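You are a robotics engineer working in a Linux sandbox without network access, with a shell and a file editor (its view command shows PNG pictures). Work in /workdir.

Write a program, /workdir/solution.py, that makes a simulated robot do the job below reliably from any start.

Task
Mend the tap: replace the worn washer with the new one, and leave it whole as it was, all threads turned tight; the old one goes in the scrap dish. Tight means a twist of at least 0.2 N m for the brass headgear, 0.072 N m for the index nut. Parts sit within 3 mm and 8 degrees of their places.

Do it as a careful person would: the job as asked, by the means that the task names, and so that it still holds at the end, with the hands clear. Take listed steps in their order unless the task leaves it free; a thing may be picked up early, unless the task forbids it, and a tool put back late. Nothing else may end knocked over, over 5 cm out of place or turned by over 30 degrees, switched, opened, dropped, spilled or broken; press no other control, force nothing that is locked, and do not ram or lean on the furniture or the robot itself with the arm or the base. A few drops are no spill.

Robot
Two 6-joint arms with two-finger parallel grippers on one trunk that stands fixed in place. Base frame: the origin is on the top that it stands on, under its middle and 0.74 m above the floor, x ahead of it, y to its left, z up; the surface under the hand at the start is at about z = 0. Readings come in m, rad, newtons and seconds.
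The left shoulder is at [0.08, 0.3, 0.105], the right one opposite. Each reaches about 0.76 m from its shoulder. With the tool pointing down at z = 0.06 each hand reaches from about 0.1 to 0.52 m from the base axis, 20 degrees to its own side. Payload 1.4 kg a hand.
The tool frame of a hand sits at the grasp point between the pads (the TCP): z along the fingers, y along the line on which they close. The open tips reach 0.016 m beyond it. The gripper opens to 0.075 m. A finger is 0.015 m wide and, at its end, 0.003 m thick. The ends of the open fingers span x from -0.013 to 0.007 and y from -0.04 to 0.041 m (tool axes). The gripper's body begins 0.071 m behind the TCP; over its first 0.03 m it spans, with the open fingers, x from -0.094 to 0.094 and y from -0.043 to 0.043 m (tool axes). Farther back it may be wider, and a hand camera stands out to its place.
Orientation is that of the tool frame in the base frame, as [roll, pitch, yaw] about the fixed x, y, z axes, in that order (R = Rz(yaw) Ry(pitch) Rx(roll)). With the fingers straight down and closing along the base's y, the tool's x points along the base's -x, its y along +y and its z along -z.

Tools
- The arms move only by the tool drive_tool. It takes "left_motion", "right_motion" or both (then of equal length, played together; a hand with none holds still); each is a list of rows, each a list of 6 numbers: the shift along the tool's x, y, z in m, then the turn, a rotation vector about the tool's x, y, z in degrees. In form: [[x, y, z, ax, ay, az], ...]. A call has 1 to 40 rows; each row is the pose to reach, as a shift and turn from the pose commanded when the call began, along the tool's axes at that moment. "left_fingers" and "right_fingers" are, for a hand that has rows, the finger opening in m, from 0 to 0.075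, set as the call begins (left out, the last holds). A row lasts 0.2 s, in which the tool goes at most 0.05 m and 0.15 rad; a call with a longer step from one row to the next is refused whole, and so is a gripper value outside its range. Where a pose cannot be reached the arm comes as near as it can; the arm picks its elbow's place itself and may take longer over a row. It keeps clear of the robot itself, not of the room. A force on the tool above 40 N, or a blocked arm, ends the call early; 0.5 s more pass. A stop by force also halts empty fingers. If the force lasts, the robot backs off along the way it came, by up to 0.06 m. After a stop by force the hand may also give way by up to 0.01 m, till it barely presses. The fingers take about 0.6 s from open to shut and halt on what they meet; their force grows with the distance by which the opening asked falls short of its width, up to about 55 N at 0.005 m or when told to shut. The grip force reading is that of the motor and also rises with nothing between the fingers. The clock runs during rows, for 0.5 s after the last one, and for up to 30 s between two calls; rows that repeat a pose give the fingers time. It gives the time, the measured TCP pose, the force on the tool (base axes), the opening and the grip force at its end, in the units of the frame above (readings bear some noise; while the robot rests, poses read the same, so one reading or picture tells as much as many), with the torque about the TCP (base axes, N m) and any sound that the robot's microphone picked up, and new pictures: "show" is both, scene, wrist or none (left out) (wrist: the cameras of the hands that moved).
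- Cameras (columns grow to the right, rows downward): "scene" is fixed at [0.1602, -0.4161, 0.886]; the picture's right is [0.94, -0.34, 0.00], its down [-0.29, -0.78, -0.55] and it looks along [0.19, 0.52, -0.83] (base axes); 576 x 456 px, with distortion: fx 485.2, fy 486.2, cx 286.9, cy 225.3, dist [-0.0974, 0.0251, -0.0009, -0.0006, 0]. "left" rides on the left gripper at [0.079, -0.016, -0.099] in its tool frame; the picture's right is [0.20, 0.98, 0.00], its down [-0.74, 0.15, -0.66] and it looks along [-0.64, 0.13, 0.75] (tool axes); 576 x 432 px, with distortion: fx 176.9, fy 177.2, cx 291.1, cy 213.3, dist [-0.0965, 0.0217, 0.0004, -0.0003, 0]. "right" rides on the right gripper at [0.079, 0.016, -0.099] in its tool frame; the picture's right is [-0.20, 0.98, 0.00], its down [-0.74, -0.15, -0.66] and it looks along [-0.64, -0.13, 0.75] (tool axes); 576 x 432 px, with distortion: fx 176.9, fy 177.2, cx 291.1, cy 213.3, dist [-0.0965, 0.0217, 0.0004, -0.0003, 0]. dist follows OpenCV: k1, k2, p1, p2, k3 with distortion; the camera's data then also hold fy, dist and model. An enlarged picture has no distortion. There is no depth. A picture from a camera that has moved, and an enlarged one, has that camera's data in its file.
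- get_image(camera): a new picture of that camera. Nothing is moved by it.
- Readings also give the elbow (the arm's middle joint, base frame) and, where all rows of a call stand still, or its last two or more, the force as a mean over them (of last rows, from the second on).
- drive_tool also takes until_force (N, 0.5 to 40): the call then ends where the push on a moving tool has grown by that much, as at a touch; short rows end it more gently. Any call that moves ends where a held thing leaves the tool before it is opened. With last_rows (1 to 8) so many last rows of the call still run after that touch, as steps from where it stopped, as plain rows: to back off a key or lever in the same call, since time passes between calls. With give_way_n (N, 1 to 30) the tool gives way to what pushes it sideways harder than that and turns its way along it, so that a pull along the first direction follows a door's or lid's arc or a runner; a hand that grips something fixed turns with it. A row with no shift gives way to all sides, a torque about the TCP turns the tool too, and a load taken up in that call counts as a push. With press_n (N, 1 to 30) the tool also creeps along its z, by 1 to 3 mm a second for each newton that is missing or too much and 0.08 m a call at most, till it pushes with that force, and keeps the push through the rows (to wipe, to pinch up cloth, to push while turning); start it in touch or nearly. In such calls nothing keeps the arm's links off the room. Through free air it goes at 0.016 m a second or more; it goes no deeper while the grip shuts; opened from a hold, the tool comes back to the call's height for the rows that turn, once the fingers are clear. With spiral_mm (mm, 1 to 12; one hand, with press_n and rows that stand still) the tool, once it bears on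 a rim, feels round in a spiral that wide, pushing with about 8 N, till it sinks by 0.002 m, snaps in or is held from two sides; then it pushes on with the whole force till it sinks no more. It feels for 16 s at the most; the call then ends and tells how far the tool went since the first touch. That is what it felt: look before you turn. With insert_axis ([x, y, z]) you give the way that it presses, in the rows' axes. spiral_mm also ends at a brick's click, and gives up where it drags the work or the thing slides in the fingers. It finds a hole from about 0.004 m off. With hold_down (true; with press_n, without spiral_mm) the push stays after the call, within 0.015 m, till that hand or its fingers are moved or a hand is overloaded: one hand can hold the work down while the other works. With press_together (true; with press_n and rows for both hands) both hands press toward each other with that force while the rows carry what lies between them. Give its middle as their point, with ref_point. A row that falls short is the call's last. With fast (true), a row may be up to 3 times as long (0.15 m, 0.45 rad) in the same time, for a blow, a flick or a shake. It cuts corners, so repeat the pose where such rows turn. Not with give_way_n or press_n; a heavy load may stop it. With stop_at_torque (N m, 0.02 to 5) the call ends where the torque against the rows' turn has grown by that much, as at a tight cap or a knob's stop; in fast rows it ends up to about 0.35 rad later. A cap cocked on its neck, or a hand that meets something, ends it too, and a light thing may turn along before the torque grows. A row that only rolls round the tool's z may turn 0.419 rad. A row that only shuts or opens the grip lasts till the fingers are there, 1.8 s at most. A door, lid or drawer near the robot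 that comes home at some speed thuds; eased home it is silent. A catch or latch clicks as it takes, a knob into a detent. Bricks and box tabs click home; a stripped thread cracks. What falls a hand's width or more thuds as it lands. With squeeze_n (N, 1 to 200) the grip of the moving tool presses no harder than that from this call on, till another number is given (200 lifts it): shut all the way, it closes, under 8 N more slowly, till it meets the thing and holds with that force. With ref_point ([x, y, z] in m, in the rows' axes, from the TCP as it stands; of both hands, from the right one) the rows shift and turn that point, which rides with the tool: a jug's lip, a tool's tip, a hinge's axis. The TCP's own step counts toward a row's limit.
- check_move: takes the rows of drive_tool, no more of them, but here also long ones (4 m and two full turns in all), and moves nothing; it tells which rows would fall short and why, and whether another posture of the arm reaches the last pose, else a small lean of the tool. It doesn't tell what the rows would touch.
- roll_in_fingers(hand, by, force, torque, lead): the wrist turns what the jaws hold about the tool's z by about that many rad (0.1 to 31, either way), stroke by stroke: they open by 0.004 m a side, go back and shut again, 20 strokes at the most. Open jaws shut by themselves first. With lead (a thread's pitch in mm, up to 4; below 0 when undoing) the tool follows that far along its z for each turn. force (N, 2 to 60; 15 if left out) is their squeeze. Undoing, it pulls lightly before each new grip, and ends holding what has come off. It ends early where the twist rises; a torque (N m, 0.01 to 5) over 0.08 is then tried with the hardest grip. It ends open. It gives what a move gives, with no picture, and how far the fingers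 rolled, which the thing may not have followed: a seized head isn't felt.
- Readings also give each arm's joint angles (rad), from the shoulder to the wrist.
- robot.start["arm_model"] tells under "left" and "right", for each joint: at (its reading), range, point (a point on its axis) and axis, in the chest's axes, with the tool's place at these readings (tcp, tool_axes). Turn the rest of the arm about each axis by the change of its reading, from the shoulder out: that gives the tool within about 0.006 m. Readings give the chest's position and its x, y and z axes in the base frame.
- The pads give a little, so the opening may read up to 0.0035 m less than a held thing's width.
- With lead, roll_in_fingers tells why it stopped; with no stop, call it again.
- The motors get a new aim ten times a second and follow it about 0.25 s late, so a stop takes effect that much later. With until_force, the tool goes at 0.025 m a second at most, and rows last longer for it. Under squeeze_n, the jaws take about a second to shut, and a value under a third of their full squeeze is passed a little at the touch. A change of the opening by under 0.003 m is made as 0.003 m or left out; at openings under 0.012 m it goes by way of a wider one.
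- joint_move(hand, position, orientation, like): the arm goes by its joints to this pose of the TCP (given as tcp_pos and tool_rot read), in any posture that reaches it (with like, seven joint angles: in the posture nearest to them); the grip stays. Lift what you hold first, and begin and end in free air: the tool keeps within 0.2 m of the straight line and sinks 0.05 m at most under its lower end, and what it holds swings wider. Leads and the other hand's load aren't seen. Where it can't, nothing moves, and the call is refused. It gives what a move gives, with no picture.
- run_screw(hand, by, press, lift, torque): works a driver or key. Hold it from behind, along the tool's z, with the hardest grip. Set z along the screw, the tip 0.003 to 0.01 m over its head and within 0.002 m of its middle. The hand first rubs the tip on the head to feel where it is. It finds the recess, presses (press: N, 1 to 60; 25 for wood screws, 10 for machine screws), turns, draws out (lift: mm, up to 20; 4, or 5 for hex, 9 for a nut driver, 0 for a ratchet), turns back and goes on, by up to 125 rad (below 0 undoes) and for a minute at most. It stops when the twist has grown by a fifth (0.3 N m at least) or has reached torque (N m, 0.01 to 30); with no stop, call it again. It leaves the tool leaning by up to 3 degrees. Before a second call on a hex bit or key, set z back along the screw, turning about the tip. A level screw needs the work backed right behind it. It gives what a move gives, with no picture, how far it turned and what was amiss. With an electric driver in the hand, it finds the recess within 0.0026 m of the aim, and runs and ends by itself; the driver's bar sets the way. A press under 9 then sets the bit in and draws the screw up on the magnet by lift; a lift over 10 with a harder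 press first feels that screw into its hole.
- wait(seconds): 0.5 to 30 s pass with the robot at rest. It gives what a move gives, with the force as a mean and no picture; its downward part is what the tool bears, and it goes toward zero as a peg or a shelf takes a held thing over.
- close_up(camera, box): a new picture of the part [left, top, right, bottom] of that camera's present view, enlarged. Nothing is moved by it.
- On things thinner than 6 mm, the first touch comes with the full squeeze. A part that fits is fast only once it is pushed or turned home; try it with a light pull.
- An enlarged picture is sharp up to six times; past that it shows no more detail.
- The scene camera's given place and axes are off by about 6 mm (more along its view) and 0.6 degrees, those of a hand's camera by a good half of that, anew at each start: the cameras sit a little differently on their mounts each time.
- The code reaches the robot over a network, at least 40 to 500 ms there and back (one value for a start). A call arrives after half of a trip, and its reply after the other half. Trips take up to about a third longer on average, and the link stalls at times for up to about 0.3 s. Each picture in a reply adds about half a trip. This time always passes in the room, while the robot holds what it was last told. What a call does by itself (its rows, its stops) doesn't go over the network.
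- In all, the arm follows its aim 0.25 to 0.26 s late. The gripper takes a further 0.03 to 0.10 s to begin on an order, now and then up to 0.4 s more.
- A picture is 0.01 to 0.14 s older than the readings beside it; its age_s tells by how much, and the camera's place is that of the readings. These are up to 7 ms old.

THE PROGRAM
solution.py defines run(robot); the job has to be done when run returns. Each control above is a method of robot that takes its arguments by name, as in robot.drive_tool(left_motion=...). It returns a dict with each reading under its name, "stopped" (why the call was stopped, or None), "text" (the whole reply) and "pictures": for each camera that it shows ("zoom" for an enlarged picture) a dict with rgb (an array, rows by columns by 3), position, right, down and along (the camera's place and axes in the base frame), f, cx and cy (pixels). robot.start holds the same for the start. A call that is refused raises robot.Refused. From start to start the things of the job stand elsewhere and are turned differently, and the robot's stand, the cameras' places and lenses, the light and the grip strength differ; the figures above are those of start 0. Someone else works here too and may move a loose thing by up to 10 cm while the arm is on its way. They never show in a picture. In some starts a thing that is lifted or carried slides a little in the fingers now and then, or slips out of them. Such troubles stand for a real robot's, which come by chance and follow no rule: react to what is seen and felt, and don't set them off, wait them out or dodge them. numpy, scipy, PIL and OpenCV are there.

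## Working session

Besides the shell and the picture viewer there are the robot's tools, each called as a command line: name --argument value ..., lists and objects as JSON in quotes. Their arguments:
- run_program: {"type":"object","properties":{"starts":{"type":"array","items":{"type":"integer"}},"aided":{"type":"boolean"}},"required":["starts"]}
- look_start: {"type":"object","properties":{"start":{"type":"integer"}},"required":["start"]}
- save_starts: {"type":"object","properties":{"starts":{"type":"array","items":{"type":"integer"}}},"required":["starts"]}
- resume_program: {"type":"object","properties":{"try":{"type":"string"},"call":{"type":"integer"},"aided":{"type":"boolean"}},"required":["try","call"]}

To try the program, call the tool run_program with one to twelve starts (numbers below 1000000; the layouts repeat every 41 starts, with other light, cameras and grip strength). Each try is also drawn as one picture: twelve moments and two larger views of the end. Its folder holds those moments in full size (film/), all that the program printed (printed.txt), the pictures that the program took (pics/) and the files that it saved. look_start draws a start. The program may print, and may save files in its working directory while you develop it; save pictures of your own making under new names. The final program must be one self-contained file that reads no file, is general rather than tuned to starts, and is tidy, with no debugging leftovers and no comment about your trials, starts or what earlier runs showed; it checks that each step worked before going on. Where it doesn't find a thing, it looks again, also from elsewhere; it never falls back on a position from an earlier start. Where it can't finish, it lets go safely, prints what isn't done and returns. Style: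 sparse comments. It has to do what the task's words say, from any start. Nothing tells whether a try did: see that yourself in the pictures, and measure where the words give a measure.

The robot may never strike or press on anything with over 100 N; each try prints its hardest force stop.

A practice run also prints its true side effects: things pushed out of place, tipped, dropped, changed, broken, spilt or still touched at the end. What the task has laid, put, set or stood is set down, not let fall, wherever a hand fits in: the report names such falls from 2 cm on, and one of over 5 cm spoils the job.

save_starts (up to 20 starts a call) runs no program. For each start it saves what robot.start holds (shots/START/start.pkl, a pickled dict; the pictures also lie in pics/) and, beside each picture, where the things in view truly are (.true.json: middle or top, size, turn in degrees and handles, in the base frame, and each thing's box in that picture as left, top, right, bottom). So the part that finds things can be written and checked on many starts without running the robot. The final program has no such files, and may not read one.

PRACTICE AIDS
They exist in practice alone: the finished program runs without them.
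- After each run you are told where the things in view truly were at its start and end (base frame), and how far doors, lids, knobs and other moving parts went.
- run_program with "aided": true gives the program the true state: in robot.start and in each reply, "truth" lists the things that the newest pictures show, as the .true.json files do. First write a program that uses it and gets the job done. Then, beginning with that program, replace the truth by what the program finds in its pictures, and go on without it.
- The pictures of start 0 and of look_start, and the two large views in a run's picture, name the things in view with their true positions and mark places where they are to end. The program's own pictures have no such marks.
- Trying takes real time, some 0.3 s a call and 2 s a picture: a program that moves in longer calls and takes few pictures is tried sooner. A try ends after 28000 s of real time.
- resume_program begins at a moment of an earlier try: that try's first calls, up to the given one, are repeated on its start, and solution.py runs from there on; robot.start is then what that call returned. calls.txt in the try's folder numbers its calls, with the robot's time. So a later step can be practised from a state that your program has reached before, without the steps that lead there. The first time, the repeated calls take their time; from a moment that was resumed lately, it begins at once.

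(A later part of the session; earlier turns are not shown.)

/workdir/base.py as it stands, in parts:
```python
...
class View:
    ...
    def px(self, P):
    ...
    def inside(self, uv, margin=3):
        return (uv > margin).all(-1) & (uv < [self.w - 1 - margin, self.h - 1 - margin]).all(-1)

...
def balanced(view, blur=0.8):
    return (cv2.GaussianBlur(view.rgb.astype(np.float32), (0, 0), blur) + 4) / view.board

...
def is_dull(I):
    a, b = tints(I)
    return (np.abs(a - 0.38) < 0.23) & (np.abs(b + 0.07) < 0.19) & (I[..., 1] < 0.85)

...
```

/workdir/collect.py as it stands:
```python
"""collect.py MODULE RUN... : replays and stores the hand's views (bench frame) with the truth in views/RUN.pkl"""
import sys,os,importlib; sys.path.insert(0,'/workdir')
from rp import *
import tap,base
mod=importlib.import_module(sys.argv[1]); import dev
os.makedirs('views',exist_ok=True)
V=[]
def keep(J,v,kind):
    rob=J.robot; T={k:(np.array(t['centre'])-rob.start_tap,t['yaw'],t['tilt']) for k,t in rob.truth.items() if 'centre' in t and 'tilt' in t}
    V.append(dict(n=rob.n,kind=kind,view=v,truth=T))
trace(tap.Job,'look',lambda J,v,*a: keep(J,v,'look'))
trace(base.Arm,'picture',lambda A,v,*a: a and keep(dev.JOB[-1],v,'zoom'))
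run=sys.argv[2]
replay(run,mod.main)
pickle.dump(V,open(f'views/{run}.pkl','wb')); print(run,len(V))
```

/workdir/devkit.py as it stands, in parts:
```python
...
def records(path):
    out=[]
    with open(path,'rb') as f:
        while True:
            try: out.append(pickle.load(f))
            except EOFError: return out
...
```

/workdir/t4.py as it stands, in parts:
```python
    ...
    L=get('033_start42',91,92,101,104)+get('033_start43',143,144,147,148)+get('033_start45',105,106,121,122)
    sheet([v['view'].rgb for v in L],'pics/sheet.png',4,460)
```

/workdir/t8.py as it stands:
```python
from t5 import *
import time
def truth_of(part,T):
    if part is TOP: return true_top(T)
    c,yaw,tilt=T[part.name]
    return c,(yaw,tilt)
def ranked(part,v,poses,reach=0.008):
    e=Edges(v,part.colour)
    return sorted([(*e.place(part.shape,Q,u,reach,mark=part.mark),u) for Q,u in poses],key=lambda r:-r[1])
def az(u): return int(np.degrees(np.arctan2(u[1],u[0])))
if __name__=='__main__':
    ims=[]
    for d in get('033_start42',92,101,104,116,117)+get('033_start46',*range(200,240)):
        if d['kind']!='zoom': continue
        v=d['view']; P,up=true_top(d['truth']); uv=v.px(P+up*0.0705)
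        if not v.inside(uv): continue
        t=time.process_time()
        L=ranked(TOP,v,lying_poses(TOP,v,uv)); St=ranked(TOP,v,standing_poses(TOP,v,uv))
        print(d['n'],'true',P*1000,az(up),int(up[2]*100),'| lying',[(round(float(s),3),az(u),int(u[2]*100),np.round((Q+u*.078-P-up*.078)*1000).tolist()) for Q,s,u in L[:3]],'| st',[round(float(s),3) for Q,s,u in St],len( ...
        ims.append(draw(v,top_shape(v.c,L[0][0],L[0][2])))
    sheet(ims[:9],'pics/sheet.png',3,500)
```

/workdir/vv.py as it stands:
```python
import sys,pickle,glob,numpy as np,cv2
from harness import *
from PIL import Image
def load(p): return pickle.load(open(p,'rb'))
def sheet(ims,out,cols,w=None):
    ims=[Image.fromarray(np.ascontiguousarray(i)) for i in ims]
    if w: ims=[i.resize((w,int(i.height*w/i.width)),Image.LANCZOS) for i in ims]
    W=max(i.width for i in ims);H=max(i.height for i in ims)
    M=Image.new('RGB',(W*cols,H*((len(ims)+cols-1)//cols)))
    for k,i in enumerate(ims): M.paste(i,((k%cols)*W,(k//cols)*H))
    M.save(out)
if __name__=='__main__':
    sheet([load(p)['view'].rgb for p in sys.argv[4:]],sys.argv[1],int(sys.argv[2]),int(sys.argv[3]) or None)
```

```bash
cd /workdir && grep -v " look \|stand_back" runs/038_start82/dev.txt | cut -c1-170 | sed -n '/DROP/,$p' | head -60; echo; grep -v " look \|stand_back" runs/038_start60/dev.txt | cut -c1-170 | sed -n '/DROP/,$p' | head -30
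```

```text
142 !! DROP new washer p [  64.5 -137.    46.7] yaw -42 tilt 21.6 side -0.3 gap 6.5 Tz -0.01
144 !! DROPPED p [  64.4 -137.2   48.1] yaw -42 tilt 21.8 side -0.2 gap 0.0 Tz 0.00 new [  89 -154   16] y115 t100
145 !! LOST new washer p [  64.4 -137.2   48.4] yaw -42 tilt 21.8 side -0.2 gap 0.0 Tz 0.01
147 == washer_seated False t 290
151 spot new washer [  78.5 -145.5    9. ] up [  0.   0. 100.] 0.161 new [  89 -154   16] y115 t100
151 stance [  78.5 -145.5   39.5] 0.0
156 confirm new washer None 0.032 new [  89 -154   16] y115 t100
156 reach None p [  80.8 -149.7   51.5] yaw -41 tilt 25.4 side 0.1 gap 25.8 Tz -0.01
157 == fetch None t 302
161 spot new washer None 0.156 new [  89 -154   16] y115 t100
164 spot new washer None 0.089 new [  89 -154   16] y115 t100
167 spot new washer None 0.103 new [  89 -154   16] y115 t100
173 confirm new washer [  74.6 -144.3   16.8] up [ 78. -57. -27.] 0.253 new [  89 -154   16] y115 t100
173 spot new washer [  74.6 -144.3   16.8] up [ 78. -57. -27.] 0.253 new [  89 -154   16] y115 t100
173 stance [  98.3 -161.6    8.4] 5.0600198658517535
178 confirm new washer None 0.001 new [  89 -154   16] y115 t100
178 reach None p [  99.2 -161.8   22. ] yaw -37 tilt 31.2 side -0.5 gap 25.8 Tz 0.03
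179 take_lying p [  99.3 -161.9   22.2] yaw -37 tilt 31.2 side -0.5 gap 25.8 Tz -0.01
179 == fetch None t 330
186 confirm new washer [  74.2 -143.1   18.5] up [ 74. -58. -35.] 0.259 new [  89 -154   16] y115 t100
186 spot new washer [  74.2 -143.1   18.5] up [ 74. -58. -35.] 0.259 new [  89 -154   16] y115 t100
186 stance [  96.8 -160.7    7.9] 3.0952691129509424
191 confirm new washer None 0.007 new [  89 -154   16] y115 t100
191 reach None p [ 101.3 -163.4   27. ] yaw -38 tilt 31.8 side -0.8 gap 25.8 Tz 0.02
192 take_lying p [ 101.4 -163.3   27.1] yaw -38 tilt 31.8 side -0.8 gap 25.8 Tz 0.04
192 == fetch None t 348
199 confirm new washer [  73.9 -142.8   18.5] up [ 74. -58. -35.] 0.247 new [  89 -154   16] y115 t100
199 spot new washer [  73.9 -142.8   18.5] up [ 74. -58. -35.] 0.247 new [  89 -154   16] y115 t100
199 stance [  96.4 -160.5    7.9] 3.0996711221419586
204 confirm new washer None 0.001 new [  89 -154   16] y115 t100
204 reach None p [  98.5 -162.1   29.4] yaw -39 tilt 32.1 side -0.4 gap 25.8 Tz -0.01
205 take_lying p [  98.5 -162.2   29.4] yaw -39 tilt 32.1 side -0.4 gap 25.8 Tz 0.00
205 == fetch None t 366
212 confirm new washer [  75.  -144.3   16.8] up [ 78. -57. -27.] 0.255 new [  89 -154   16] y115 t100
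212 spot new washer [  75.  -144.3   16.8] up [ 78. -57. -27.] 0.255 new [  89 -154   16] y115 t100
212 stance [  98.8 -161.6    8.4] 5.0267756106472765
217 confirm new washer None 0.004 new [  89 -154   16] y115 t100
217 reach None p [ 101.8 -165.    27.6] yaw -37 tilt 31.9 side -0.4 gap 25.8 Tz -0.01
218 take_lying p [ 101.8 -164.9   27.7] yaw -37 tilt 31.9 side -0.4 gap 25.8 Tz -0.01
218 == fetch None t 383
225 confirm new washer [  74.7 -144.5   16.8] up [ 78. -57. -27.] 0.254 new [  89 -154   16] y115 t100
225 spot new washer [  74.7 -144.5   16.8] up [ 78. -57. -27.] 0.254 new [  89 -154   16] y115 t100
225 stance [  98.5 -161.7    8.4] 5.058679460025489
230 confirm new washer None 0.005 new [  89 -154   16] y115 t100
230 reach None p [ 100.4 -162.9   26.8] yaw -36 tilt 31.8 side -0.5 gap 25.8 Tz 0.00
231 take_lying p [ 100.3 -162.9   26.8] yaw -36 tilt 31.8 side -0.6 gap 25.8 Tz -0.04
231 == fetch None t 401
235 spot new washer None 0.157 new [  89 -154   16] y115 t100
241 confirm new washer [  74.4 -143.7   18.5] up [ 74. -58. -35.] 0.249 new [  89 -154   16] y115 t100
241 spot new washer [  74.4 -143.7   18.5] up [ 74. -58. -35.] 0.249 new [  89 -154   16] y115 t100
241 stance [  96.9 -161.3    7.9] 3.1332657186727855
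246 confirm new washer None 0.0 new [  89 -154   16] y115 t100
246 reach None p [ 102.  -162.7   24.6] yaw -39 tilt 31.7 side -0.4 gap 25.8 Tz -0.01
247 take_lying p [ 101.9 -162.8   24.6] yaw -39 tilt 31.7 side -0.4 gap 25.8 Tz 0.00
247 == fetch None t 421
251 spot new washer None 0.163 new [  89 -154   16] y115 t100
257 confirm new washer [  74.4 -143.5   18.5] up [ 74. -58. -35.] 0.243 new [  89 -154   16] y115 t100
257 spot new washer [  74.4 -143.5   18.5] up [ 74. -58. -35.] 0.243 new [  89 -154   16] y115 t100
257 stance [  97.  -161.1    7.9] 3.1142448874598654
262 confirm new washer None 0.005 new [  89 -154   16] y115 t100

96 !! DROP worn washer p [ -2.9 125.4 123. ] yaw -18 tilt 15.7 side -0.0 gap 6.7 Tz 0.04
98 !! DROPPED p [ -3.1 125.9 122.7] yaw -18 tilt 15.7 side 0.1 gap 0.0 Tz 0.04 worn [ 41 101  16] y34 t100
99 !! LOST worn washer p [ -3.1 125.9 122.7] yaw -18 tilt 15.7 side 0.1 gap 0.0 Tz 0.04
106 spot worn washer None 0.119 worn [ 41 101  16] y34 t100
106 == worn_scrapped False t 0
114 spot worn washer None 0.094 worn [ 41 101  16] y34 t100
124 confirm worn washer None 0.117 worn(old) [ 41 101  16] y34 t100
124 spot worn washer None 0.117 worn(old) [ 41 101  16] y34 t100
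131 spot worn washer None 0.14 worn [ 41 101  16] y34 t100
138 spot worn washer None 0.004 worn(old) [ 41 101  16] y34 t100
145 spot worn washer None 0.011 worn [ 41 101  16] y34 t100
152 spot worn washer None 0.0 worn(old) [ 41 101  16] y34 t100
159 spot worn washer None 0.036 worn [ 41 101  16] y34 t100
166 spot worn washer None 0.106 worn [ 41 101  16] y34 t100
168 END headgear [45 54 64] y-13 t0 | handle [45 54 85] y-11 t0 | nut [ 45  54 103] y-9 t0 | new [  37 -221   29] y-72 t0 | worn [ 41 101  16] y34 t100 | seal [ 1  0 69] 
```

```bash
cd /workdir && grep -v " look \|stand_back" runs/038_start59/dev.txt | cut -c1-200 | sed -n '/DROP/,$p' | grep -n "nut\|DROP\|==" | head -40
```

```text
1:76 !! DROP top of the tap p [-0.3  0.2 73.1] yaw -26 tilt 16.8 side 0.0 gap 18.5 Tz 0.04
2:78 !! DROPPED p [ 0.8  2.3 78.8] yaw -26 tilt 17.6 side 0.3 gap 0.0 Tz 0.04 headgear [  0   0 105] y-30 t0 | nut [  0   0 144] y-27 t0
4:80 == top_parked False t 191
5:81 nut 140.6 headgear [  0   0 105] y-30 t0 | handle [  0   0 126] y-29 t0 | nut [  0   0 144] y-27 t0
14:106 == unscrew None t 240
15:106 == fetch None t 240
18:114 == park_top None t 252
20:116 == top_parked True t 0
24:125 == draw_worn None t 0
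27:134 == scrap_worn None t 282
29:137 == worn_scrapped True t 0
36:157 == fetch None t 320
37:158 !! DROP new washer p [  21.2 -155.7   99.7] yaw -43 tilt 15.7 side 0.0 gap 6.7 Tz 0.03
38:160 !! DROPPED p [  21.7 -155.2  100.1] yaw -43 tilt 15.7 side 0.0 gap 0.0 Tz 0.03 new [  20 -154   29] y-170 t0
40:162 == washer_seated False t 328
46:184 == fetch None t 356
47:189 == watch None t 370
53:207 == seat_washer None t 393
57:209 == washer_seated True t 0
59:214 top (array([42.8, 52.3, 23. ]), 74) [18. 15.] headgear [43 53 64] y-17 t0 | handle [43 53 85] y-16 t0 | nut [ 43  53 104] y-127 t0
64:224 == fetch None t 415
72:248 == seat_top None t 446
73:249 nut 140.6 headgear [  0   0 105] y-54 t0 | handle [  0   0 126] y-52 t0 | nut [  0   0 145] y-164 t0
75:249 == top_seated True t 0
76:253 END headgear [  0   0 105] y-54 t0 | handle [  0   0 126] y-52 t0 | nut [  0   0 145] y-164 t0 | new [ 0  0 65] y-158 t0 | worn [ -1 175  33] y-59 t0 | seal [ 0  0 69] y-90 t0 | dish [  0 175  20]
```

```bash
cd /workdir && sed -n '/^6[0-9] /,/^116 /p' runs/038_start59/dev.txt | cut -c1-190; python - <<'E'
from devkit import *
R=records('runs/038_start59/log.pkl')
for i,(n,k,r) in enumerate(R[:120]):
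    T={t['name']:t for t in r.get('truth') or []}
    if 'index nut' in T: print(i,n,[(k[:9],round(t['centre'][2],4),t['yaw']) for k,t in T.items() if k in('index nut','brass headgear','cross handle','chrome shroud')])
E
```

```text
60 turn p [ -0.5   1.2 141.7] yaw 24 tilt 14.9 side 0.5 gap 18.8 Tz -0.06
63 grip True p [  1.2  -0.8 140.3] yaw -76 tilt 15.0 side 0.1 gap 18.8 Tz 0.03 52.2
64 turn p [  1.2   1.7 141. ] yaw 24 tilt 15.2 side 0.5 gap 18.8 Tz 0.02
67 grip True p [  1.1  -0.2 141.2] yaw -75 tilt 15.1 side 0.1 gap 18.6 Tz 0.05 52.3
68 turn p [  0.3   2.2 142. ] yaw 25 tilt 15.3 side 0.4 gap 18.6 Tz -0.03
71 grip True p [  0.7   0.1 141.8] yaw -75 tilt 14.9 side -0.0 gap 18.5 Tz 0.01 52.1
72 turn p [  0.5   0.8 141.7] yaw -26 tilt 15.3 side 0.0 gap 18.5 Tz -0.03
75 gauge True p [ 1.9  1.2 73.2] yaw -26 tilt 17.1 side 0.1 gap 18.5 Tz 0.01 point [21.1  0.  91.7] lean 14.6 headgear [  0   1 115] y-30 t2
76 !! DROP top of the tap p [-0.3  0.2 73.1] yaw -26 tilt 16.8 side 0.0 gap 18.5 Tz 0.04
78 !! DROPPED p [ 0.8  2.3 78.8] yaw -26 tilt 17.6 side 0.3 gap 0.0 Tz 0.04 headgear [  0   0 105] y-30 t0 | nut [  0   0 144] y-27 t0
79 !! LOST top of the tap p [ 0.9  2.3 78.8] yaw -26 tilt 17.6 side 0.4 gap 0.0 Tz 0.01
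80 == top_parked False t 191
81 nut 140.6 headgear [  0   0 105] y-30 t0 | handle [  0   0 126] y-29 t0 | nut [  0   0 144] y-27 t0
83 look p [ -0.4  -0.4 163.8] yaw -25 tilt 15.2 side 0.2 gap 34.0 Tz 0.05
85 look p [ -3.4   3.1 158.9] yaw -75 tilt 16.8 side 1.9 gap 31.0 Tz 0.00
90 reach [  0.    0.  140.6] p [ -0.   -0.7 140.6] yaw -76 tilt 15.1 side -0.3 gap 31.0 Tz 0.00
91 grip True p [  1.8   0.  140.5] yaw -75 tilt 15.1 side 0.1 gap 18.8 Tz -0.01 51.9
92 turn p [  1.6   2.  141. ] yaw 24 tilt 15.5 side 0.4 gap 18.8 Tz -0.07
96 grip True p [  1.   -0.1 141.1] yaw -75 tilt 14.7 side 0.0 gap 18.6 Tz 0.01 52.1
97 turn p [  0.6   1.9 141.4] yaw 24 tilt 15.4 side 0.3 gap 18.6 Tz 0.01
100 grip True p [  1.5   0.3 141.5] yaw -75 tilt 15.2 side 0.6 gap 18.6 Tz 0.01 52.0
101 turn p [  1.6   0.9 141.7] yaw -25 tilt 15.4 side 0.5 gap 18.6 Tz 0.00
104 gauge True p [ 1.9  1.7 74.8] yaw -26 tilt 17.5 side 0.6 gap 18.6 Tz 0.00 point [22.5 -0.  90.8] lean 15.4 headgear [  0   0 116] y-27 t2
106 == unscrew None t 240
106 == fetch None t 240
107 gauge True p [-1.6  1.4 95.1] yaw -25 tilt 15.2 side 0.2 gap 18.6 Tz -0.01 point [22.6 -0.  90.4] lean 15.3 headgear [ -3  -2 136] y-28 t0
109 look p [41.9 55.1 99.5] yaw -14 tilt 15.4 side 0.2 gap 18.6 Tz 0.00
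114 set down [42. 55. 23.] p [ 44.7  53.1 100.6] yaw -15 tilt 15.2 side 0.5 gap 39.6 Tz -0.01
114 == park_top None t 252
116 confirm top of the tap [42.3 52.  23. ] up [  0.   0. 100.] 0.175 headgear [43 53 64] y-17 t0
0 start [('brass hea', 0.1, -90.0), ('chrome sh', 0.086, -90.0), ('cross han', 0.121, -90.0), ('index nut', 0.139, -90.0)]
1 joint_move [('brass hea', 0.1, -90.0), ('chrome sh', 0.086, -90.0), ('cross han', 0.121, -90.0), ('index nut', 0.139, -90.0)]
2 drive_tool [('brass hea', 0.1, -90.0), ('chrome sh', 0.086, -90.0), ('cross han', 0.121, -90.0), ('index nut', 0.139, -90.0)]
3 joint_move [('brass hea', 0.1, -90.0), ('chrome sh', 0.086, -90.0), ('cross han', 0.121, -90.0), ('index nut', 0.139, -90.0)]
4 drive_tool [('brass hea', 0.1, -90.0), ('chrome sh', 0.086, -90.0), ('cross han', 0.121, -90.0), ('index nut', 0.139, -90.0)]
5 drive_tool [('brass hea', 0.1, -90.0), ('chrome sh', 0.086, -90.0), ('cross han', 0.121, -90.0), ('index nut', 0.139, -90.0)]
6 get_image [('brass hea', 0.1, -90.0), ('chrome sh', 0.086, -90.0), ('cross han', 0.121, -90.0), ('index nut', 0.139, -90.0)]
7 drive_tool [('brass hea', 0.1, -90.0), ('chrome sh', 0.086, -90.0), ('cross han', 0.121, -90.0), ('index nut', 0.139, -90.0)]
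8 drive_tool [('brass hea', 0.1, -90.0), ('chrome sh', 0.086, -90.0), ('cross han', 0.121, -90.0), ('index nut', 0.139, -90.0)]
9 close_up [('brass hea', 0.1, -90.0), ('chrome sh', 0.086, -90.0), ('cross han', 0.121, -90.0), ('index nut', 0.139, -90.0)]
10 drive_tool [('brass hea', 0.1, -90.0), ('chrome sh', 0.086, -90.0), ('cross han', 0.121, -90.0), ('index nut', 0.139, -90.0)]
11 drive_tool [('brass hea', 0.1, -90.0), ('chrome sh', 0.086, -90.0), ('cross han', 0.121, -90.0), ('index nut', 0.139, -90.0)]
12 drive_tool [('brass hea', 0.1, -90.0), ('chrome sh', 0.086, -90.0), ('cross han', 0.121, -90.0), ('index nut', 0.139, -90.0)]
13 get_image [('brass hea', 0.1, -90.0), ('chrome sh', 0.086, -90.0), ('cross han', 0.121, -90.0), ('index nut', 0.139, -90.0)]
14 drive_tool [('brass hea', 0.1, -90.0), ('chrome sh', 0.086, -90.0), ('cross han', 0.121, -90.0), ('index nut', 0.139, -90.0)]
15 drive_tool [('brass hea', 0.1, -90.0), ('chrome sh', 0.086, -90.0), ('cross han', 0.121, -90.0), ('index nut', 0.139, -90.0)]
16 get_image [('brass hea', 0.1, -90.0), ('chrome sh', 0.086, -90.0), ('cross han', 0.121, -90.0), ('index nut', 0.139, -90.0)]
17 drive_tool [('brass hea', 0.1, -90.0), ('chrome sh', 0.086, -90.0), ('cross han', 0.121, -90.0), ('index nut', 0.139, -90.0)]
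18 get_image [('brass hea', 0.1, -90.0), ('chrome sh', 0.086, -90.0), ('cross han', 0.121, -90.0), ('index nut', 0.139, -90.0)]
19 drive_tool [('brass hea', 0.1, -90.0), ('chrome sh', 0.086, -90.0), ('cross han', 0.121, -90.0), ('index nut', 0.139, -90.0)]
20 drive_tool [('brass hea', 0.1, -90.0), ('chrome sh', 0.086, -90.0), ('cross han', 0.121, -90.0), ('index nut', 0.139, -90.0)]
21 drive_tool [('brass hea', 0.1, -90.0), ('chrome sh', 0.086, -90.0), ('cross han', 0.121, -90.0), ('index nut', 0.139, -90.0)]
22 drive_tool [('brass hea', 0.1, -90.0), ('chrome sh', 0.086, -90.0), ('cross han', 0.121, -90.0), ('index nut', 0.139, -90.0)]
23 drive_tool [('brass hea', 0.1, -90.0), ('chrome sh', 0.086, -90.0), ('cross han', 0.121, -90.0), ('index nut', 0.139, -90.0)]
24 drive_tool [('brass hea', 0.1, -90.0), ('chrome sh', 0.086, -90.0), ('cross han', 0.121, -90.0), ('index nut', 0.139, -90.0)]
25 drive_tool [('brass hea', 0.1, -90.0), ('chrome sh', 0.086, -90.0), ('cross han', 0.121, -90.0), ('index nut', 0.139, -90.0)]
26 drive_tool [('brass hea', 0.1, -90.0), ('chrome sh', 0.086, -90.0), ('cross han', 0.121, -90.0), ('index nut', 0.139, -90.0)]
27 drive_tool [('brass hea', 0.1, -90.0), ('chrome sh', 0.086, -90.0), ('cross han', 0.121, -90.0), ('index nut', 0.139, -90.0)]
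28 drive_tool [('brass hea', 0.1, 10.0), ('chrome sh', 0.087, 10.0), ('cross han', 0.121, 10.0), ('index nut', 0.139, 10.0)]
29 drive_tool [('brass hea', 0.1, 10.0), ('chrome sh', 0.087, 10.0), ('cross han', 0.121, 10.0), ('index nut', 0.139, 10.0)]
30 drive_tool [('brass hea', 0.1, 10.0), ('chrome sh', 0.087, 10.0), ('cross han', 0.121, 10.0), ('index nut', 0.139, 10.0)]
31 drive_tool [('brass hea', 0.1, 10.0), ('chrome sh', 0.087, 10.0), ('cross han', 0.121, 10.0), ('index nut', 0.139, 10.0)]
32 drive_tool [('brass hea', 0.101, 108.0), ('chrome sh', 0.087, 108.0), ('cross han', 0.122, 109.0), ('index nut', 0.14, 109.0)]
33 drive_tool [('brass hea', 0.101, 108.0), ('chrome sh', 0.087, 108.0), ('cross han', 0.122, 109.0), ('index nut', 0.14, 109.0)]
34 drive_tool [('brass hea', 0.101, 108.0), ('chrome sh', 0.087, 108.0), ('cross han', 0.122, 109.0), ('index nut', 0.14, 109.0)]
35 drive_tool [('brass hea', 0.101, 108.0), ('chrome sh', 0.087, 108.0), ('cross han', 0.122, 109.0), ('index nut', 0.14, 109.0)]
36 drive_tool [('brass hea', 0.101, -154.0), ('chrome sh', 0.088, -154.0), ('cross han', 0.122, -153.0), ('index nut', 0.14, -152.0)]
37 drive_tool [('brass hea', 0.101, -154.0), ('chrome sh', 0.088, -154.0), ('cross han', 0.122, -153.0), ('index nut', 0.14, -152.0)]
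38 drive_tool [('brass hea', 0.101, -154.0), ('chrome sh', 0.088, -154.0), ('cross han', 0.122, -153.0), ('index nut', 0.14, -152.0)]
39 drive_tool [('brass hea', 0.101, -154.0), ('chrome sh', 0.088, -154.0), ('cross han', 0.122, -153.0), ('index nut', 0.14, -152.0)]
40 drive_tool [('brass hea', 0.102, -54.0), ('chrome sh', 0.088, -54.0), ('cross han', 0.123, -53.0), ('index nut', 0.141, -53.0)]
41 drive_tool [('brass hea', 0.102, -54.0), ('chrome sh', 0.088, -54.0), ('cross han', 0.123, -53.0), ('index nut', 0.141, -53.0)]
42 drive_tool [('brass hea', 0.102, -54.0), ('chrome sh', 0.088, -54.0), ('cross han', 0.123, -53.0), ('index nut', 0.141, -53.0)]
43 drive_tool [('brass hea', 0.102, -54.0), ('chrome sh', 0.088, -54.0), ('cross han', 0.123, -53.0), ('index nut', 0.141, -53.0)]
44 drive_tool [('brass hea', 0.102, 45.0), ('chrome sh', 0.089, 45.0), ('cross han', 0.123, 46.0), ('index nut', 0.141, 47.0)]
45 drive_tool [('brass hea', 0.102, 45.0), ('chrome sh', 0.089, 45.0), ('cross han', 0.123, 46.0), ('index nut', 0.141, 47.0)]
46 drive_tool [('brass hea', 0.102, 45.0), ('chrome sh', 0.089, 45.0), ('cross han', 0.123, 46.0), ('index nut', 0.141, 47.0)]
47 drive_tool [('brass hea', 0.102, 45.0), ('chrome sh', 0.089, 45.0), ('cross han', 0.123, 46.0), ('index nut', 0.141, 47.0)]
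48 drive_tool [('brass hea', 0.103, 144.0), ('chrome sh', 0.089, 144.0), ('cross han', 0.124, 145.0), ('index nut', 0.142, 147.0)]
49 drive_tool [('brass hea', 0.103, 144.0), ('chrome sh', 0.089, 144.0), ('cross han', 0.124, 145.0), ('index nut', 0.142, 147.0)]
50 drive_tool [('brass hea', 0.103, 144.0), ('chrome sh', 0.089, 144.0), ('cross han', 0.124, 145.0), ('index nut', 0.142, 147.0)]
51 drive_tool [('brass hea', 0.103, 144.0), ('chrome sh', 0.089, 144.0), ('cross han', 0.124, 145.0), ('index nut', 0.142, 147.0)]
52 drive_tool [('brass hea', 0.103, -117.0), ('chrome sh', 0.09, -117.0), ('cross han', 0.124, -115.0), ('index nut', 0.142, -114.0)]
53 drive_tool [('brass hea', 0.103, -117.0), ('chrome sh', 0.09, -117.0), ('cross han', 0.124, -115.0), ('index nut', 0.142, -114.0)]
54 drive_tool [('brass hea', 0.103, -117.0), ('chrome sh', 0.09, -117.0), ('cross han', 0.124, -115.0), ('index nut', 0.142, -114.0)]
55 drive_tool [('brass hea', 0.103, -117.0), ('chrome sh', 0.09, -117.0), ('cross han', 0.124, -115.0), ('index nut', 0.142, -114.0)]
56 drive_tool [('brass hea', 0.104, -17.0), ('chrome sh', 0.09, -17.0), ('cross han', 0.125, -16.0), ('index nut', 0.143, -15.0)]
57 drive_tool [('brass hea', 0.104, -17.0), ('chrome sh', 0.09, -18.0), ('cross han', 0.125, -16.0), ('index nut', 0.143, -15.0)]
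58 drive_tool [('brass hea', 0.104, -17.0), ('chrome sh', 0.09, -18.0), ('cross han', 0.125, -16.0), ('index nut', 0.143, -15.0)]
59 drive_tool [('brass hea', 0.104, -17.0), ('chrome sh', 0.09, -17.0), ('cross han', 0.125, -16.0), ('index nut', 0.143, -15.0)]
60 drive_tool [('brass hea', 0.104, 82.0), ('chrome sh', 0.091, 82.0), ('cross han', 0.125, 83.0), ('index nut', 0.143, 85.0)]
61 drive_tool [('brass hea', 0.104, 82.0), ('chrome sh', 0.091, 82.0), ('cross han', 0.125, 83.0), ('index nut', 0.143, 85.0)]
62 drive_tool [('brass hea', 0.104, 82.0), ('chrome sh', 0.091, 82.0), ('cross han', 0.125, 83.0), ('index nut', 0.143, 85.0)]
63 drive_tool [('brass hea', 0.104, 82.0), ('chrome sh', 0.091, 82.0), ('cross han', 0.125, 83.0), ('index nut', 0.143, 85.0)]
64 drive_tool [('brass hea', 0.105, -179.0), ('chrome sh', 0.091, -179.0), ('cross han', 0.126, -177.0), ('index nut', 0.144, -175.0)]
65 drive_tool [('brass hea', 0.105, -179.0), ('chrome sh', 0.091, -179.0), ('cross han', 0.126, -177.0), ('index nut', 0.144, -175.0)]
66 drive_tool [('brass hea', 0.105, -179.0), ('chrome sh', 0.091, -179.0), ('cross han', 0.126, -177.0), ('index nut', 0.144, -175.0)]
67 drive_tool [('brass hea', 0.105, -179.0), ('chrome sh', 0.091, -179.0), ('cross han', 0.126, -177.0), ('index nut', 0.144, -175.0)]
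68 drive_tool [('brass hea', 0.105, -79.0), ('chrome sh', 0.092, -79.0), ('cross han', 0.126, -78.0), ('index nut', 0.144, -76.0)]
69 drive_tool [('brass hea', 0.105, -79.0), ('chrome sh', 0.092, -79.0), ('cross han', 0.126, -78.0), ('index nut', 0.144, -76.0)]
70 drive_tool [('brass hea', 0.105, -79.0), ('chrome sh', 0.092, -79.0), ('cross han', 0.126, -78.0), ('index nut', 0.144, -76.0)]
71 drive_tool [('brass hea', 0.105, -79.0), ('chrome sh', 0.092, -79.0), ('cross han', 0.126, -78.0), ('index nut', 0.144, -76.0)]
72 drive_tool [('brass hea', 0.106, -30.0), ('chrome sh', 0.092, -30.0), ('cross han', 0.127, -28.0), ('index nut', 0.144, -26.0)]
73 drive_tool [('brass hea', 0.111, -30.0), ('chrome sh', 0.098, -30.0), ('cross han', 0.132, -28.0), ('index nut', 0.15, -26.0)]
74 drive_tool [('brass hea', 0.115, -30.0), ('chrome sh', 0.102, -30.0), ('cross han', 0.136, -28.0), ('index nut', 0.154, -26.0)]
75 close_up [('brass hea', 0.115, -30.0), ('chrome sh', 0.102, -30.0), ('cross han', 0.136, -28.0), ('index nut', 0.154, -26.0)]
76 drive_tool [('brass hea', 0.115, -30.0), ('chrome sh', 0.101, -30.0), ('cross han', 0.136, -29.0), ('index nut', 0.154, -27.0)]
77 drive_tool [('brass hea', 0.105, -30.0), ('chrome sh', 0.092, -29.0), ('cross han', 0.126, -29.0), ('index nut', 0.144, -27.0)]
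78 drive_tool [('brass hea', 0.105, -30.0), ('chrome sh', 0.092, -30.0), ('cross han', 0.126, -29.0), ('index nut', 0.144, -27.0)]
79 drive_tool [('brass hea', 0.105, -30.0), ('chrome sh', 0.092, -30.0), ('cross han', 0.126, -29.0), ('index nut', 0.144, -27.0)]
80 drive_tool [('brass hea', 0.105, -30.0), ('chrome sh', 0.092, -30.0), ('cross han', 0.126, -29.0), ('index nut', 0.144, -27.0)]
81 close_up [('brass hea', 0.105, -30.0), ('chrome sh', 0.092, -30.0), ('cross han', 0.126, -29.0), ('index nut', 0.144, -27.0)]
82 drive_tool [('brass hea', 0.105, -30.0), ('chrome sh', 0.092, -30.0), ('cross han', 0.126, -29.0), ('index nut', 0.144, -27.0)]
83 get_image [('brass hea', 0.105, -30.0), ('chrome sh', 0.092, -30.0), ('cross han', 0.126, -29.0), ('index nut', 0.144, -27.0)]
84 drive_tool [('brass hea', 0.105, -30.0), ('chrome sh', 0.092, -30.0), ('cross han', 0.126, -29.0), ('index nut', 0.144, -27.0)]
85 get_image [('brass hea', 0.105, -30.0), ('chrome sh', 0.092, -30.0), ('cross han', 0.126, -29.0), ('index nut', 0.144, -27.0)]
86 drive_tool [('brass hea', 0.105, -30.0), ('chrome sh', 0.092, -30.0), ('cross han', 0.126, -29.0), ('index nut', 0.144, -27.0)]
87 drive_tool [('brass hea', 0.105, -30.0), ('chrome sh', 0.092, -30.0), ('cross han', 0.126, -29.0), ('index nut', 0.144, -27.0)]
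88 drive_tool [('brass hea', 0.105, -30.0), ('chrome sh', 0.092, -30.0), ('cross han', 0.126, -29.0), ('index nut', 0.144, -27.0)]
89 drive_tool [('brass hea', 0.105, -30.0), ('chrome sh', 0.092, -30.0), ('cross han', 0.126, -29.0), ('index nut', 0.144, -27.0)]
90 drive_tool [('brass hea', 0.105, -30.0), ('chrome sh', 0.092, -30.0), ('cross han', 0.126, -29.0), ('index nut', 0.144, -27.0)]
91 drive_tool [('brass hea', 0.105, -30.0), ('chrome sh', 0.092, -29.0), ('cross han', 0.126, -29.0), ('index nut', 0.144, -27.0)]
92 drive_tool [('brass hea', 0.105, -27.0), ('chrome sh', 0.092, -27.0), ('cross han', 0.126, -26.0), ('index nut', 0.145, 73.0)]
93 drive_tool [('brass hea', 0.105, -27.0), ('chrome sh', 0.092, -27.0), ('cross han', 0.126, -26.0), ('index nut', 0.145, 73.0)]
94 drive_tool [('brass hea', 0.105, -27.0), ('chrome sh', 0.092, -27.0), ('cross han', 0.126, -26.0), ('index nut', 0.145, 73.0)]
95 drive_tool [('brass hea', 0.105, -27.0), ('chrome sh', 0.092, -27.0), ('cross han', 0.126, -26.0), ('index nut', 0.145, 73.0)]
96 drive_tool [('brass hea', 0.105, -27.0), ('chrome sh', 0.092, -27.0), ('cross han', 0.126, -26.0), ('index nut', 0.145, 73.0)]
97 drive_tool [('brass hea', 0.105, -27.0), ('chrome sh', 0.092, -27.0), ('cross han', 0.126, -26.0), ('index nut', 0.145, 173.0)]
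98 drive_tool [('brass hea', 0.105, -27.0), ('chrome sh', 0.092, -27.0), ('cross han', 0.126, -26.0), ('index nut', 0.145, 173.0)]
99 drive_tool [('brass hea', 0.105, -27.0), ('chrome sh', 0.092, -27.0), ('cross han', 0.126, -26.0), ('index nut', 0.145, 173.0)]
100 drive_tool [('brass hea', 0.105, -27.0), ('chrome sh', 0.092, -27.0), ('cross han', 0.126, -26.0), ('index nut', 0.145, 173.0)]
101 drive_tool [('brass hea', 0.105, -27.0), ('chrome sh', 0.092, -27.0), ('cross han', 0.126, -26.0), ('index nut', 0.145, -137.0)]
102 drive_tool [('brass hea', 0.113, -27.0), ('chrome sh', 0.099, -27.0), ('cross han', 0.134, -26.0), ('index nut', 0.153, -137.0)]
103 drive_tool [('brass hea', 0.116, -27.0), ('chrome sh', 0.103, -27.0), ('cross han', 0.137, -26.0), ('index nut', 0.156, -137.0)]
104 close_up [('brass hea', 0.116, -27.0), ('chrome sh', 0.103, -27.0), ('cross han', 0.137, -26.0), ('index nut', 0.156, -137.0)]
105 drive_tool [('brass hea', 0.116, -28.0), ('chrome sh', 0.103, -28.0), ('cross han', 0.137, -27.0), ('index nut', 0.156, -138.0)]
106 drive_tool [('brass hea', 0.136, -28.0), ('chrome sh', 0.123, -27.0), ('cross han', 0.157, -26.0), ('index nut', 0.176, -137.0)]
107 close_up [('brass hea', 0.136, -28.0), ('chrome sh', 0.123, -27.0), ('cross han', 0.157, -26.0), ('index nut', 0.176, -137.0)]
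108 drive_tool [('brass hea', 0.141, -16.0), ('chrome sh', 0.127, -16.0), ('cross han', 0.162, -15.0), ('index nut', 0.18, -126.0)]
109 get_image [('brass hea', 0.141, -16.0), ('chrome sh', 0.127, -16.0), ('cross han', 0.162, -15.0), ('index nut', 0.18, -126.0)]
110 drive_tool [('brass hea', 0.071, -17.0), ('chrome sh', 0.058, -17.0), ('cross han', 0.092, -16.0), ('index nut', 0.111, -127.0)]
111 drive_tool [('brass hea', 0.071, -17.0), ('chrome sh', 0.058, -17.0), ('cross han', 0.092, -16.0), ('index nut', 0.111, -127.0)]
112 drive_tool [('brass hea', 0.071, -17.0), ('chrome sh', 0.058, -17.0), ('cross han', 0.092, -16.0), ('index nut', 0.111, -127.0)]
113 drive_tool [('brass hea', 0.064, -17.0), ('chrome sh', 0.051, -17.0), ('cross han', 0.085, -16.0), ('index nut', 0.104, -127.0)]
114 drive_tool [('brass hea', 0.064, -17.0), ('chrome sh', 0.051, -17.0), ('cross han', 0.085, -16.0), ('index nut', 0.104, -127.0)]
115 drive_tool [('brass hea', 0.064, -17.0), ('chrome sh', 0.051, -17.0), ('cross han', 0.085, -16.0), ('index nut', 0.104, -127.0)]
116 close_up [('brass hea', 0.064, -17.0), ('chrome sh', 0.051, -17.0), ('cross han', 0.085, -16.0), ('index nut', 0.104, -127.0)]
117 drive_tool [('brass hea', 0.064, -17.0), ('chrome sh', 0.051, -17.0), ('cross han', 0.085, -16.0), ('index nut', 0.104, -127.0)]
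118 drive_tool [('brass hea', 0.064, -17.0), ('chrome sh', 0.051, -17.0), ('cross han', 0.085, -16.0), ('index nut', 0.104, -127.0)]
119 get_image [('brass hea', 0.064, -17.0), ('chrome sh', 0.051, -17.0), ('cross han', 0.085, -16.0), ('index nut', 0.104, -127.0)]
```

```bash
cd /workdir && cat > t25.py <<'E'
import sys,glob; sys.path.insert(0,'/workdir')
from devkit import *
w=lambda a:(a+180)%360-180
out=[]
for run in sorted(glob.glob(f'runs/{sys.argv[1]}_start*/log.pkl')):
    rel=[];last=None
    for i,(n,k,r) in enumerate(records(run)):
        T={t['name']:t for t in r.get('truth') or []}
        if all(k in T for k in('index nut','brass headgear','cross handle')):
            if T['brass headgear']['centre'][2]>0.109: break
            last=(round(w(T['index nut']['yaw']-T['brass headgear']['yaw'])),round(w(T['cross handle']['yaw']-T['brass headgear']['yaw'])))
    out.append(f"{run.split('/')[1]} {last}")
print('; '.join(out))
E
python t25.py '0[23]?'
```

```text
021_start0 (3, 1); 022_start0 (3, 1); 023_start0 (3, 1); 024_start0 (3, 1); 025_start0 (3, 1); 026_start12 (3, 1); 026_start14 (2, 2); 026_start16 (3, 1); 026_start4 (4, 1); 026_start5 (3, 1); 026_start9 (4, 1); 027_start5 (3, 1); 028_start0 (1, 1); 028_start1 (1, 1); 028_start10 (3, 1); 028_start11 (3, 1); 028_start13 (2, 1); 028_start15 (4, 1); 028_start17 (4, 2); 028_start2 (3, 1); 028_start3 (4, 2); 028_start6 (3, 1); 028_start7 (3, 1); 028_start8 (3, 1); 029_start2 (3, 1); 030_start17 (3, 1); 030_start3 (4, 2); 031_start17 (4, 2); 031_start18 (4, 2); 033_start42 (2, 1); 033_start43 (4, 1); 033_start45 (4, 2); 033_start46 (3, 1); 034_start44 (3, 1); 034_start47 (3, 1); 034_start48 (3, 1); 034_start49 (3, 1); 034_start50 (4, 2); 034_start51 (3, 1); 034_start52 (4, 2); 034_start53 (3, 1); 034_start54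 (1, 1); 034_start55 (4, 2); 034_start56 (3, 1); 034_start57 (2, 1); 035_start54 (1, 1); 036_start42 (2, 1); 038_start58 (4, 1); 038_start59 (4, 2); 038_start60 (3, 1); 038_start82 (4, 1); 038_start83 (0, 0); 038_start84 (1, 1)
```

```bash
cd /workdir && mkdir -p old && cp tap_v5.py old/tap.py && cp base_v5.py old/base.py && cp dev.py dev7.py devkit.py rp.py vv.py harness.py collect.py old/ && sed -i "s#sys.path.insert(0,'/workdir')#sys.path.insert(0,'/workdir/old')#" old/rp.py old/collect.py && for r in 038_start60 038_start84 038_start82 038_start58 038_start59; do python old/collect.py dev7 $r; done; cat t4.py t9.py; python - <<'E'
import pickle,sys
from base import *
from vv import sheet
V=pickle.load(open('views/038_start60.pkl','rb')); ims=[]
for d in V:
    if d['n']>99 and d['kind']=='zoom':
        v=d['view']; uv=v.px(d['truth']['worn washer'][0])
        if v.inside(uv,40):
            im=v.rgb.copy(); cv2.putText(im,str(d['n']),(5,30),0,1,(255,255,0),2); ims.append(im)
print(len(ims)); sheet(ims[:9],'pics/sheet.png',3,420)
E
```

```text
038_start60 61
038_start84 78
038_start82 78
038_start58 30
038_start59 31
import sys; sys.path.insert(0,'/workdir')
from devkit import *
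from tap import *
from vv import sheet
def get(run,*ns):
    V=pickle.load(open(f'views/{run}.pkl','rb')); return [v for n in ns for v in V if v['n']==n]
if __name__=='__main__':
    L=get('033_start42',91,92,101,104)+get('033_start43',143,144,147,148)+get('033_start45',105,106,121,122)
    sheet([v['view'].rgb for v in L],'pics/sheet.png',4,460)
from t8 import *
import glob
def true_pose(part,T):
    if part is TOP: return true_top(T)
    k='new washer' if part is NEW else 'worn washer'
    c,yaw,tilt=T[k]
    if tilt<10: return c-Z*0.02,Z
    return c,None
for f in sorted(glob.glob('views/*.pkl')):
    for d in pickle.load(open(f,'rb')):
        if d['kind']!='zoom': continue
        v=d['view']
        for part in (TOP,NEW,WORN):
            try: P,up=true_pose(part,d['truth'])
            except KeyError: continue
            M=P if up is None else P+up*np.mean(part.mark[:2]); uv=v.px(M)
            if not v.inside(uv,60) or (up is not None and up[2]>.9 and (off_axis(P)<0.02 or P[2]>0.03)): continue
            p=part._replace(least=0.03); out=[]
            for poses in (standing_poses,lying_poses):
                r=recognise(p,v,poses(p,v,uv),0.008)
                out.append('none' if r is None else f'{SCORES[0]:.3f} err {(r[0]+r[1]*(0.02 if up is None else np.mean(part.mark[:2]))-M)*1000} az {az(r[1])} {r[1][2]:.2f}')
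            print(f[6:-4],d['n'],part.name[:4],'LYING' if up is None or up[2]<.9 else 'stand','|',' | '.join(out))
6
```

View /workdir/pics/sheet.png

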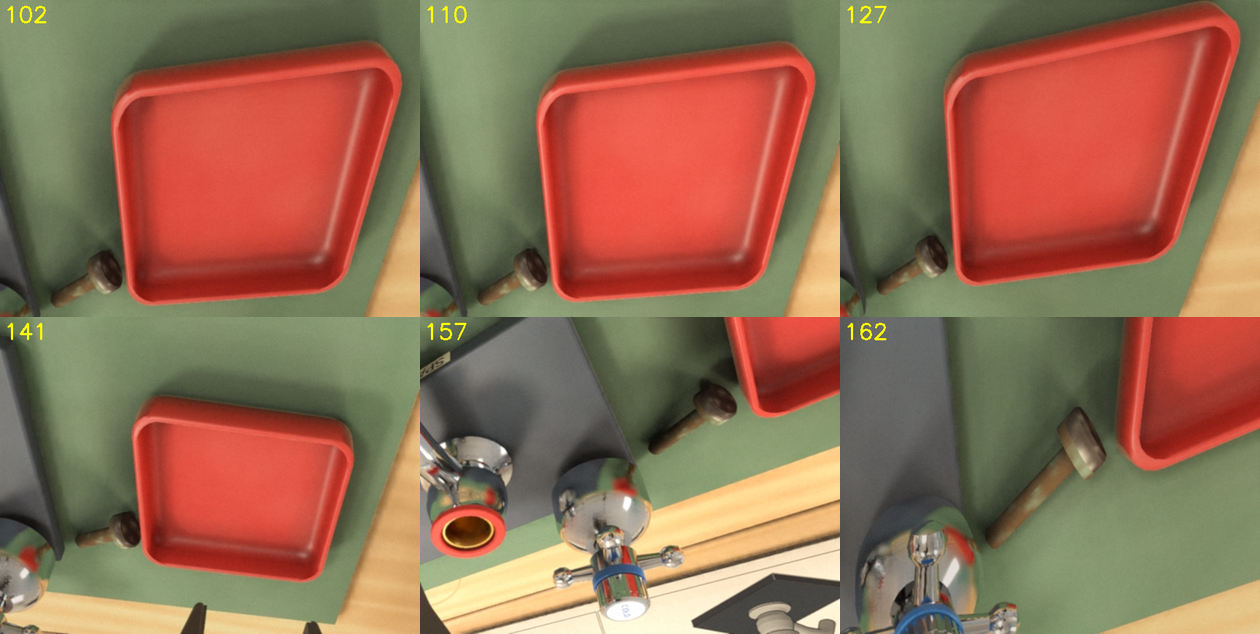

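```bash
cd /workdir && sed -i "s#sorted(glob.glob('views/\*.pkl'))#sorted(glob.glob(sys.argv[1]))#" t9.py && python t9.py 'views/038_start[68][04].pkl' | grep worn | cut -c1-170; python - <<'E'
import pickle,sys
from tap import *
from vv import sheet
ims=[]
for run,ns in [('038_start60',(101,109,116,126,154,161)),('038_start84',(120,134,178))]:
  for d in pickle.load(open(f'views/{run}.pkl','rb')):
    if d['n'] in ns and d['kind']=='look':
        v=d['view']; uv=v.px(d['truth']['worn washer'][0]).astype(int); lo=np.maximum(uv-[70,45],0)
        m=is_dull(balanced(v,0.6))[lo[1]:lo[1]+90,lo[0]:lo[0]+140]; im=cv2.resize(v.rgb[lo[1]:lo[1]+90,lo[0]:lo[0]+140],None,fx=3,fy=3,interpolation=cv2.INTER_CUBIC)
        cs,_=cv2.findContours(cv2.resize(np.uint8(m),None,fx=3,fy=3,interpolation=cv2.INTER_NEAREST),cv2.RETR_LIST,cv2.CHAIN_APPROX_NONE); cv2.drawContours(im,cs,-1,(0,255,255),1)
        cv2.putText(im,str(d['n']),(5,30),0,1,(255,255,0),2); ims.append(im)
print(len(ims)); sheet(ims[:9],'pics/sheet.png',3)
E
```

```text
038_start60 127 worn LYING | 0.031 err [-18.02   8.53  13.  ] az 0 1.00 | 0.176 err [ 1.17 -0.64 -0.03] az -57 -0.17
038_start60 141 worn LYING | 0.038 err [-4.63 12.65 13.  ] az 0 1.00 | 0.181 err [ 1.63 -0.66 -0.03] az -57 -0.17
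038_start60 157 worn LYING | none | 0.204 err [ 1.55 -0.29 -0.03] az -57 -0.17
038_start60 162 worn LYING | none | 0.173 err [-0.12 -0.08  0.19] az -55 -0.24
038_start84 110 worn LYING | 0.036 err [-4.76 -8.88 13.  ] az 0 1.00 | 0.198 err [-0.   -0.59  0.19] az 94 -0.24
038_start84 121 worn LYING | 0.056 err [-4.28 -8.15 13.  ] az 0 1.00 | 0.181 err [-0.09 -0.04  0.19] az 94 -0.24
038_start84 132 worn LYING | none | 0.184 err [ 0.91 -0.25  0.19] az 94 -0.24
038_start84 135 worn LYING | 0.052 err [-1.67 -5.42 13.  ] az 0 1.00 | 0.186 err [ 1.13 -0.45 -0.03] az 96 -0.17
038_start84 140 worn LYING | 0.099 err [ 3.03  3.04 13.  ] az 0 1.00 | 0.165 err [-0.49  0.36  0.19] az 96 -0.24
038_start84 162 worn LYING | 0.071 err [-6.13 -7.95 13.  ] az 0 1.00 | 0.208 err [ 0.58  1.14 -0.03] az 96 -0.17
038_start84 172 worn LYING | none | 0.135 err [1.07 0.22 0.19] az 94 -0.24
038_start84 179 worn LYING | 0.068 err [-5.03 -7.51 13.  ] az 0 1.00 | 0.219 err [ 0.49  0.95 -0.03] az 96 -0.17
038_start84 195 worn LYING | none | 0.207 err [ 0.68  0.22 -0.03] az 96 -0.17
038_start84 209 worn LYING | 0.034 err [-12.64 -10.32  13.  ] az 0 1.00 | 0.151 err [ 2.2   1.77 -0.03] az 98 -0.17
8
```

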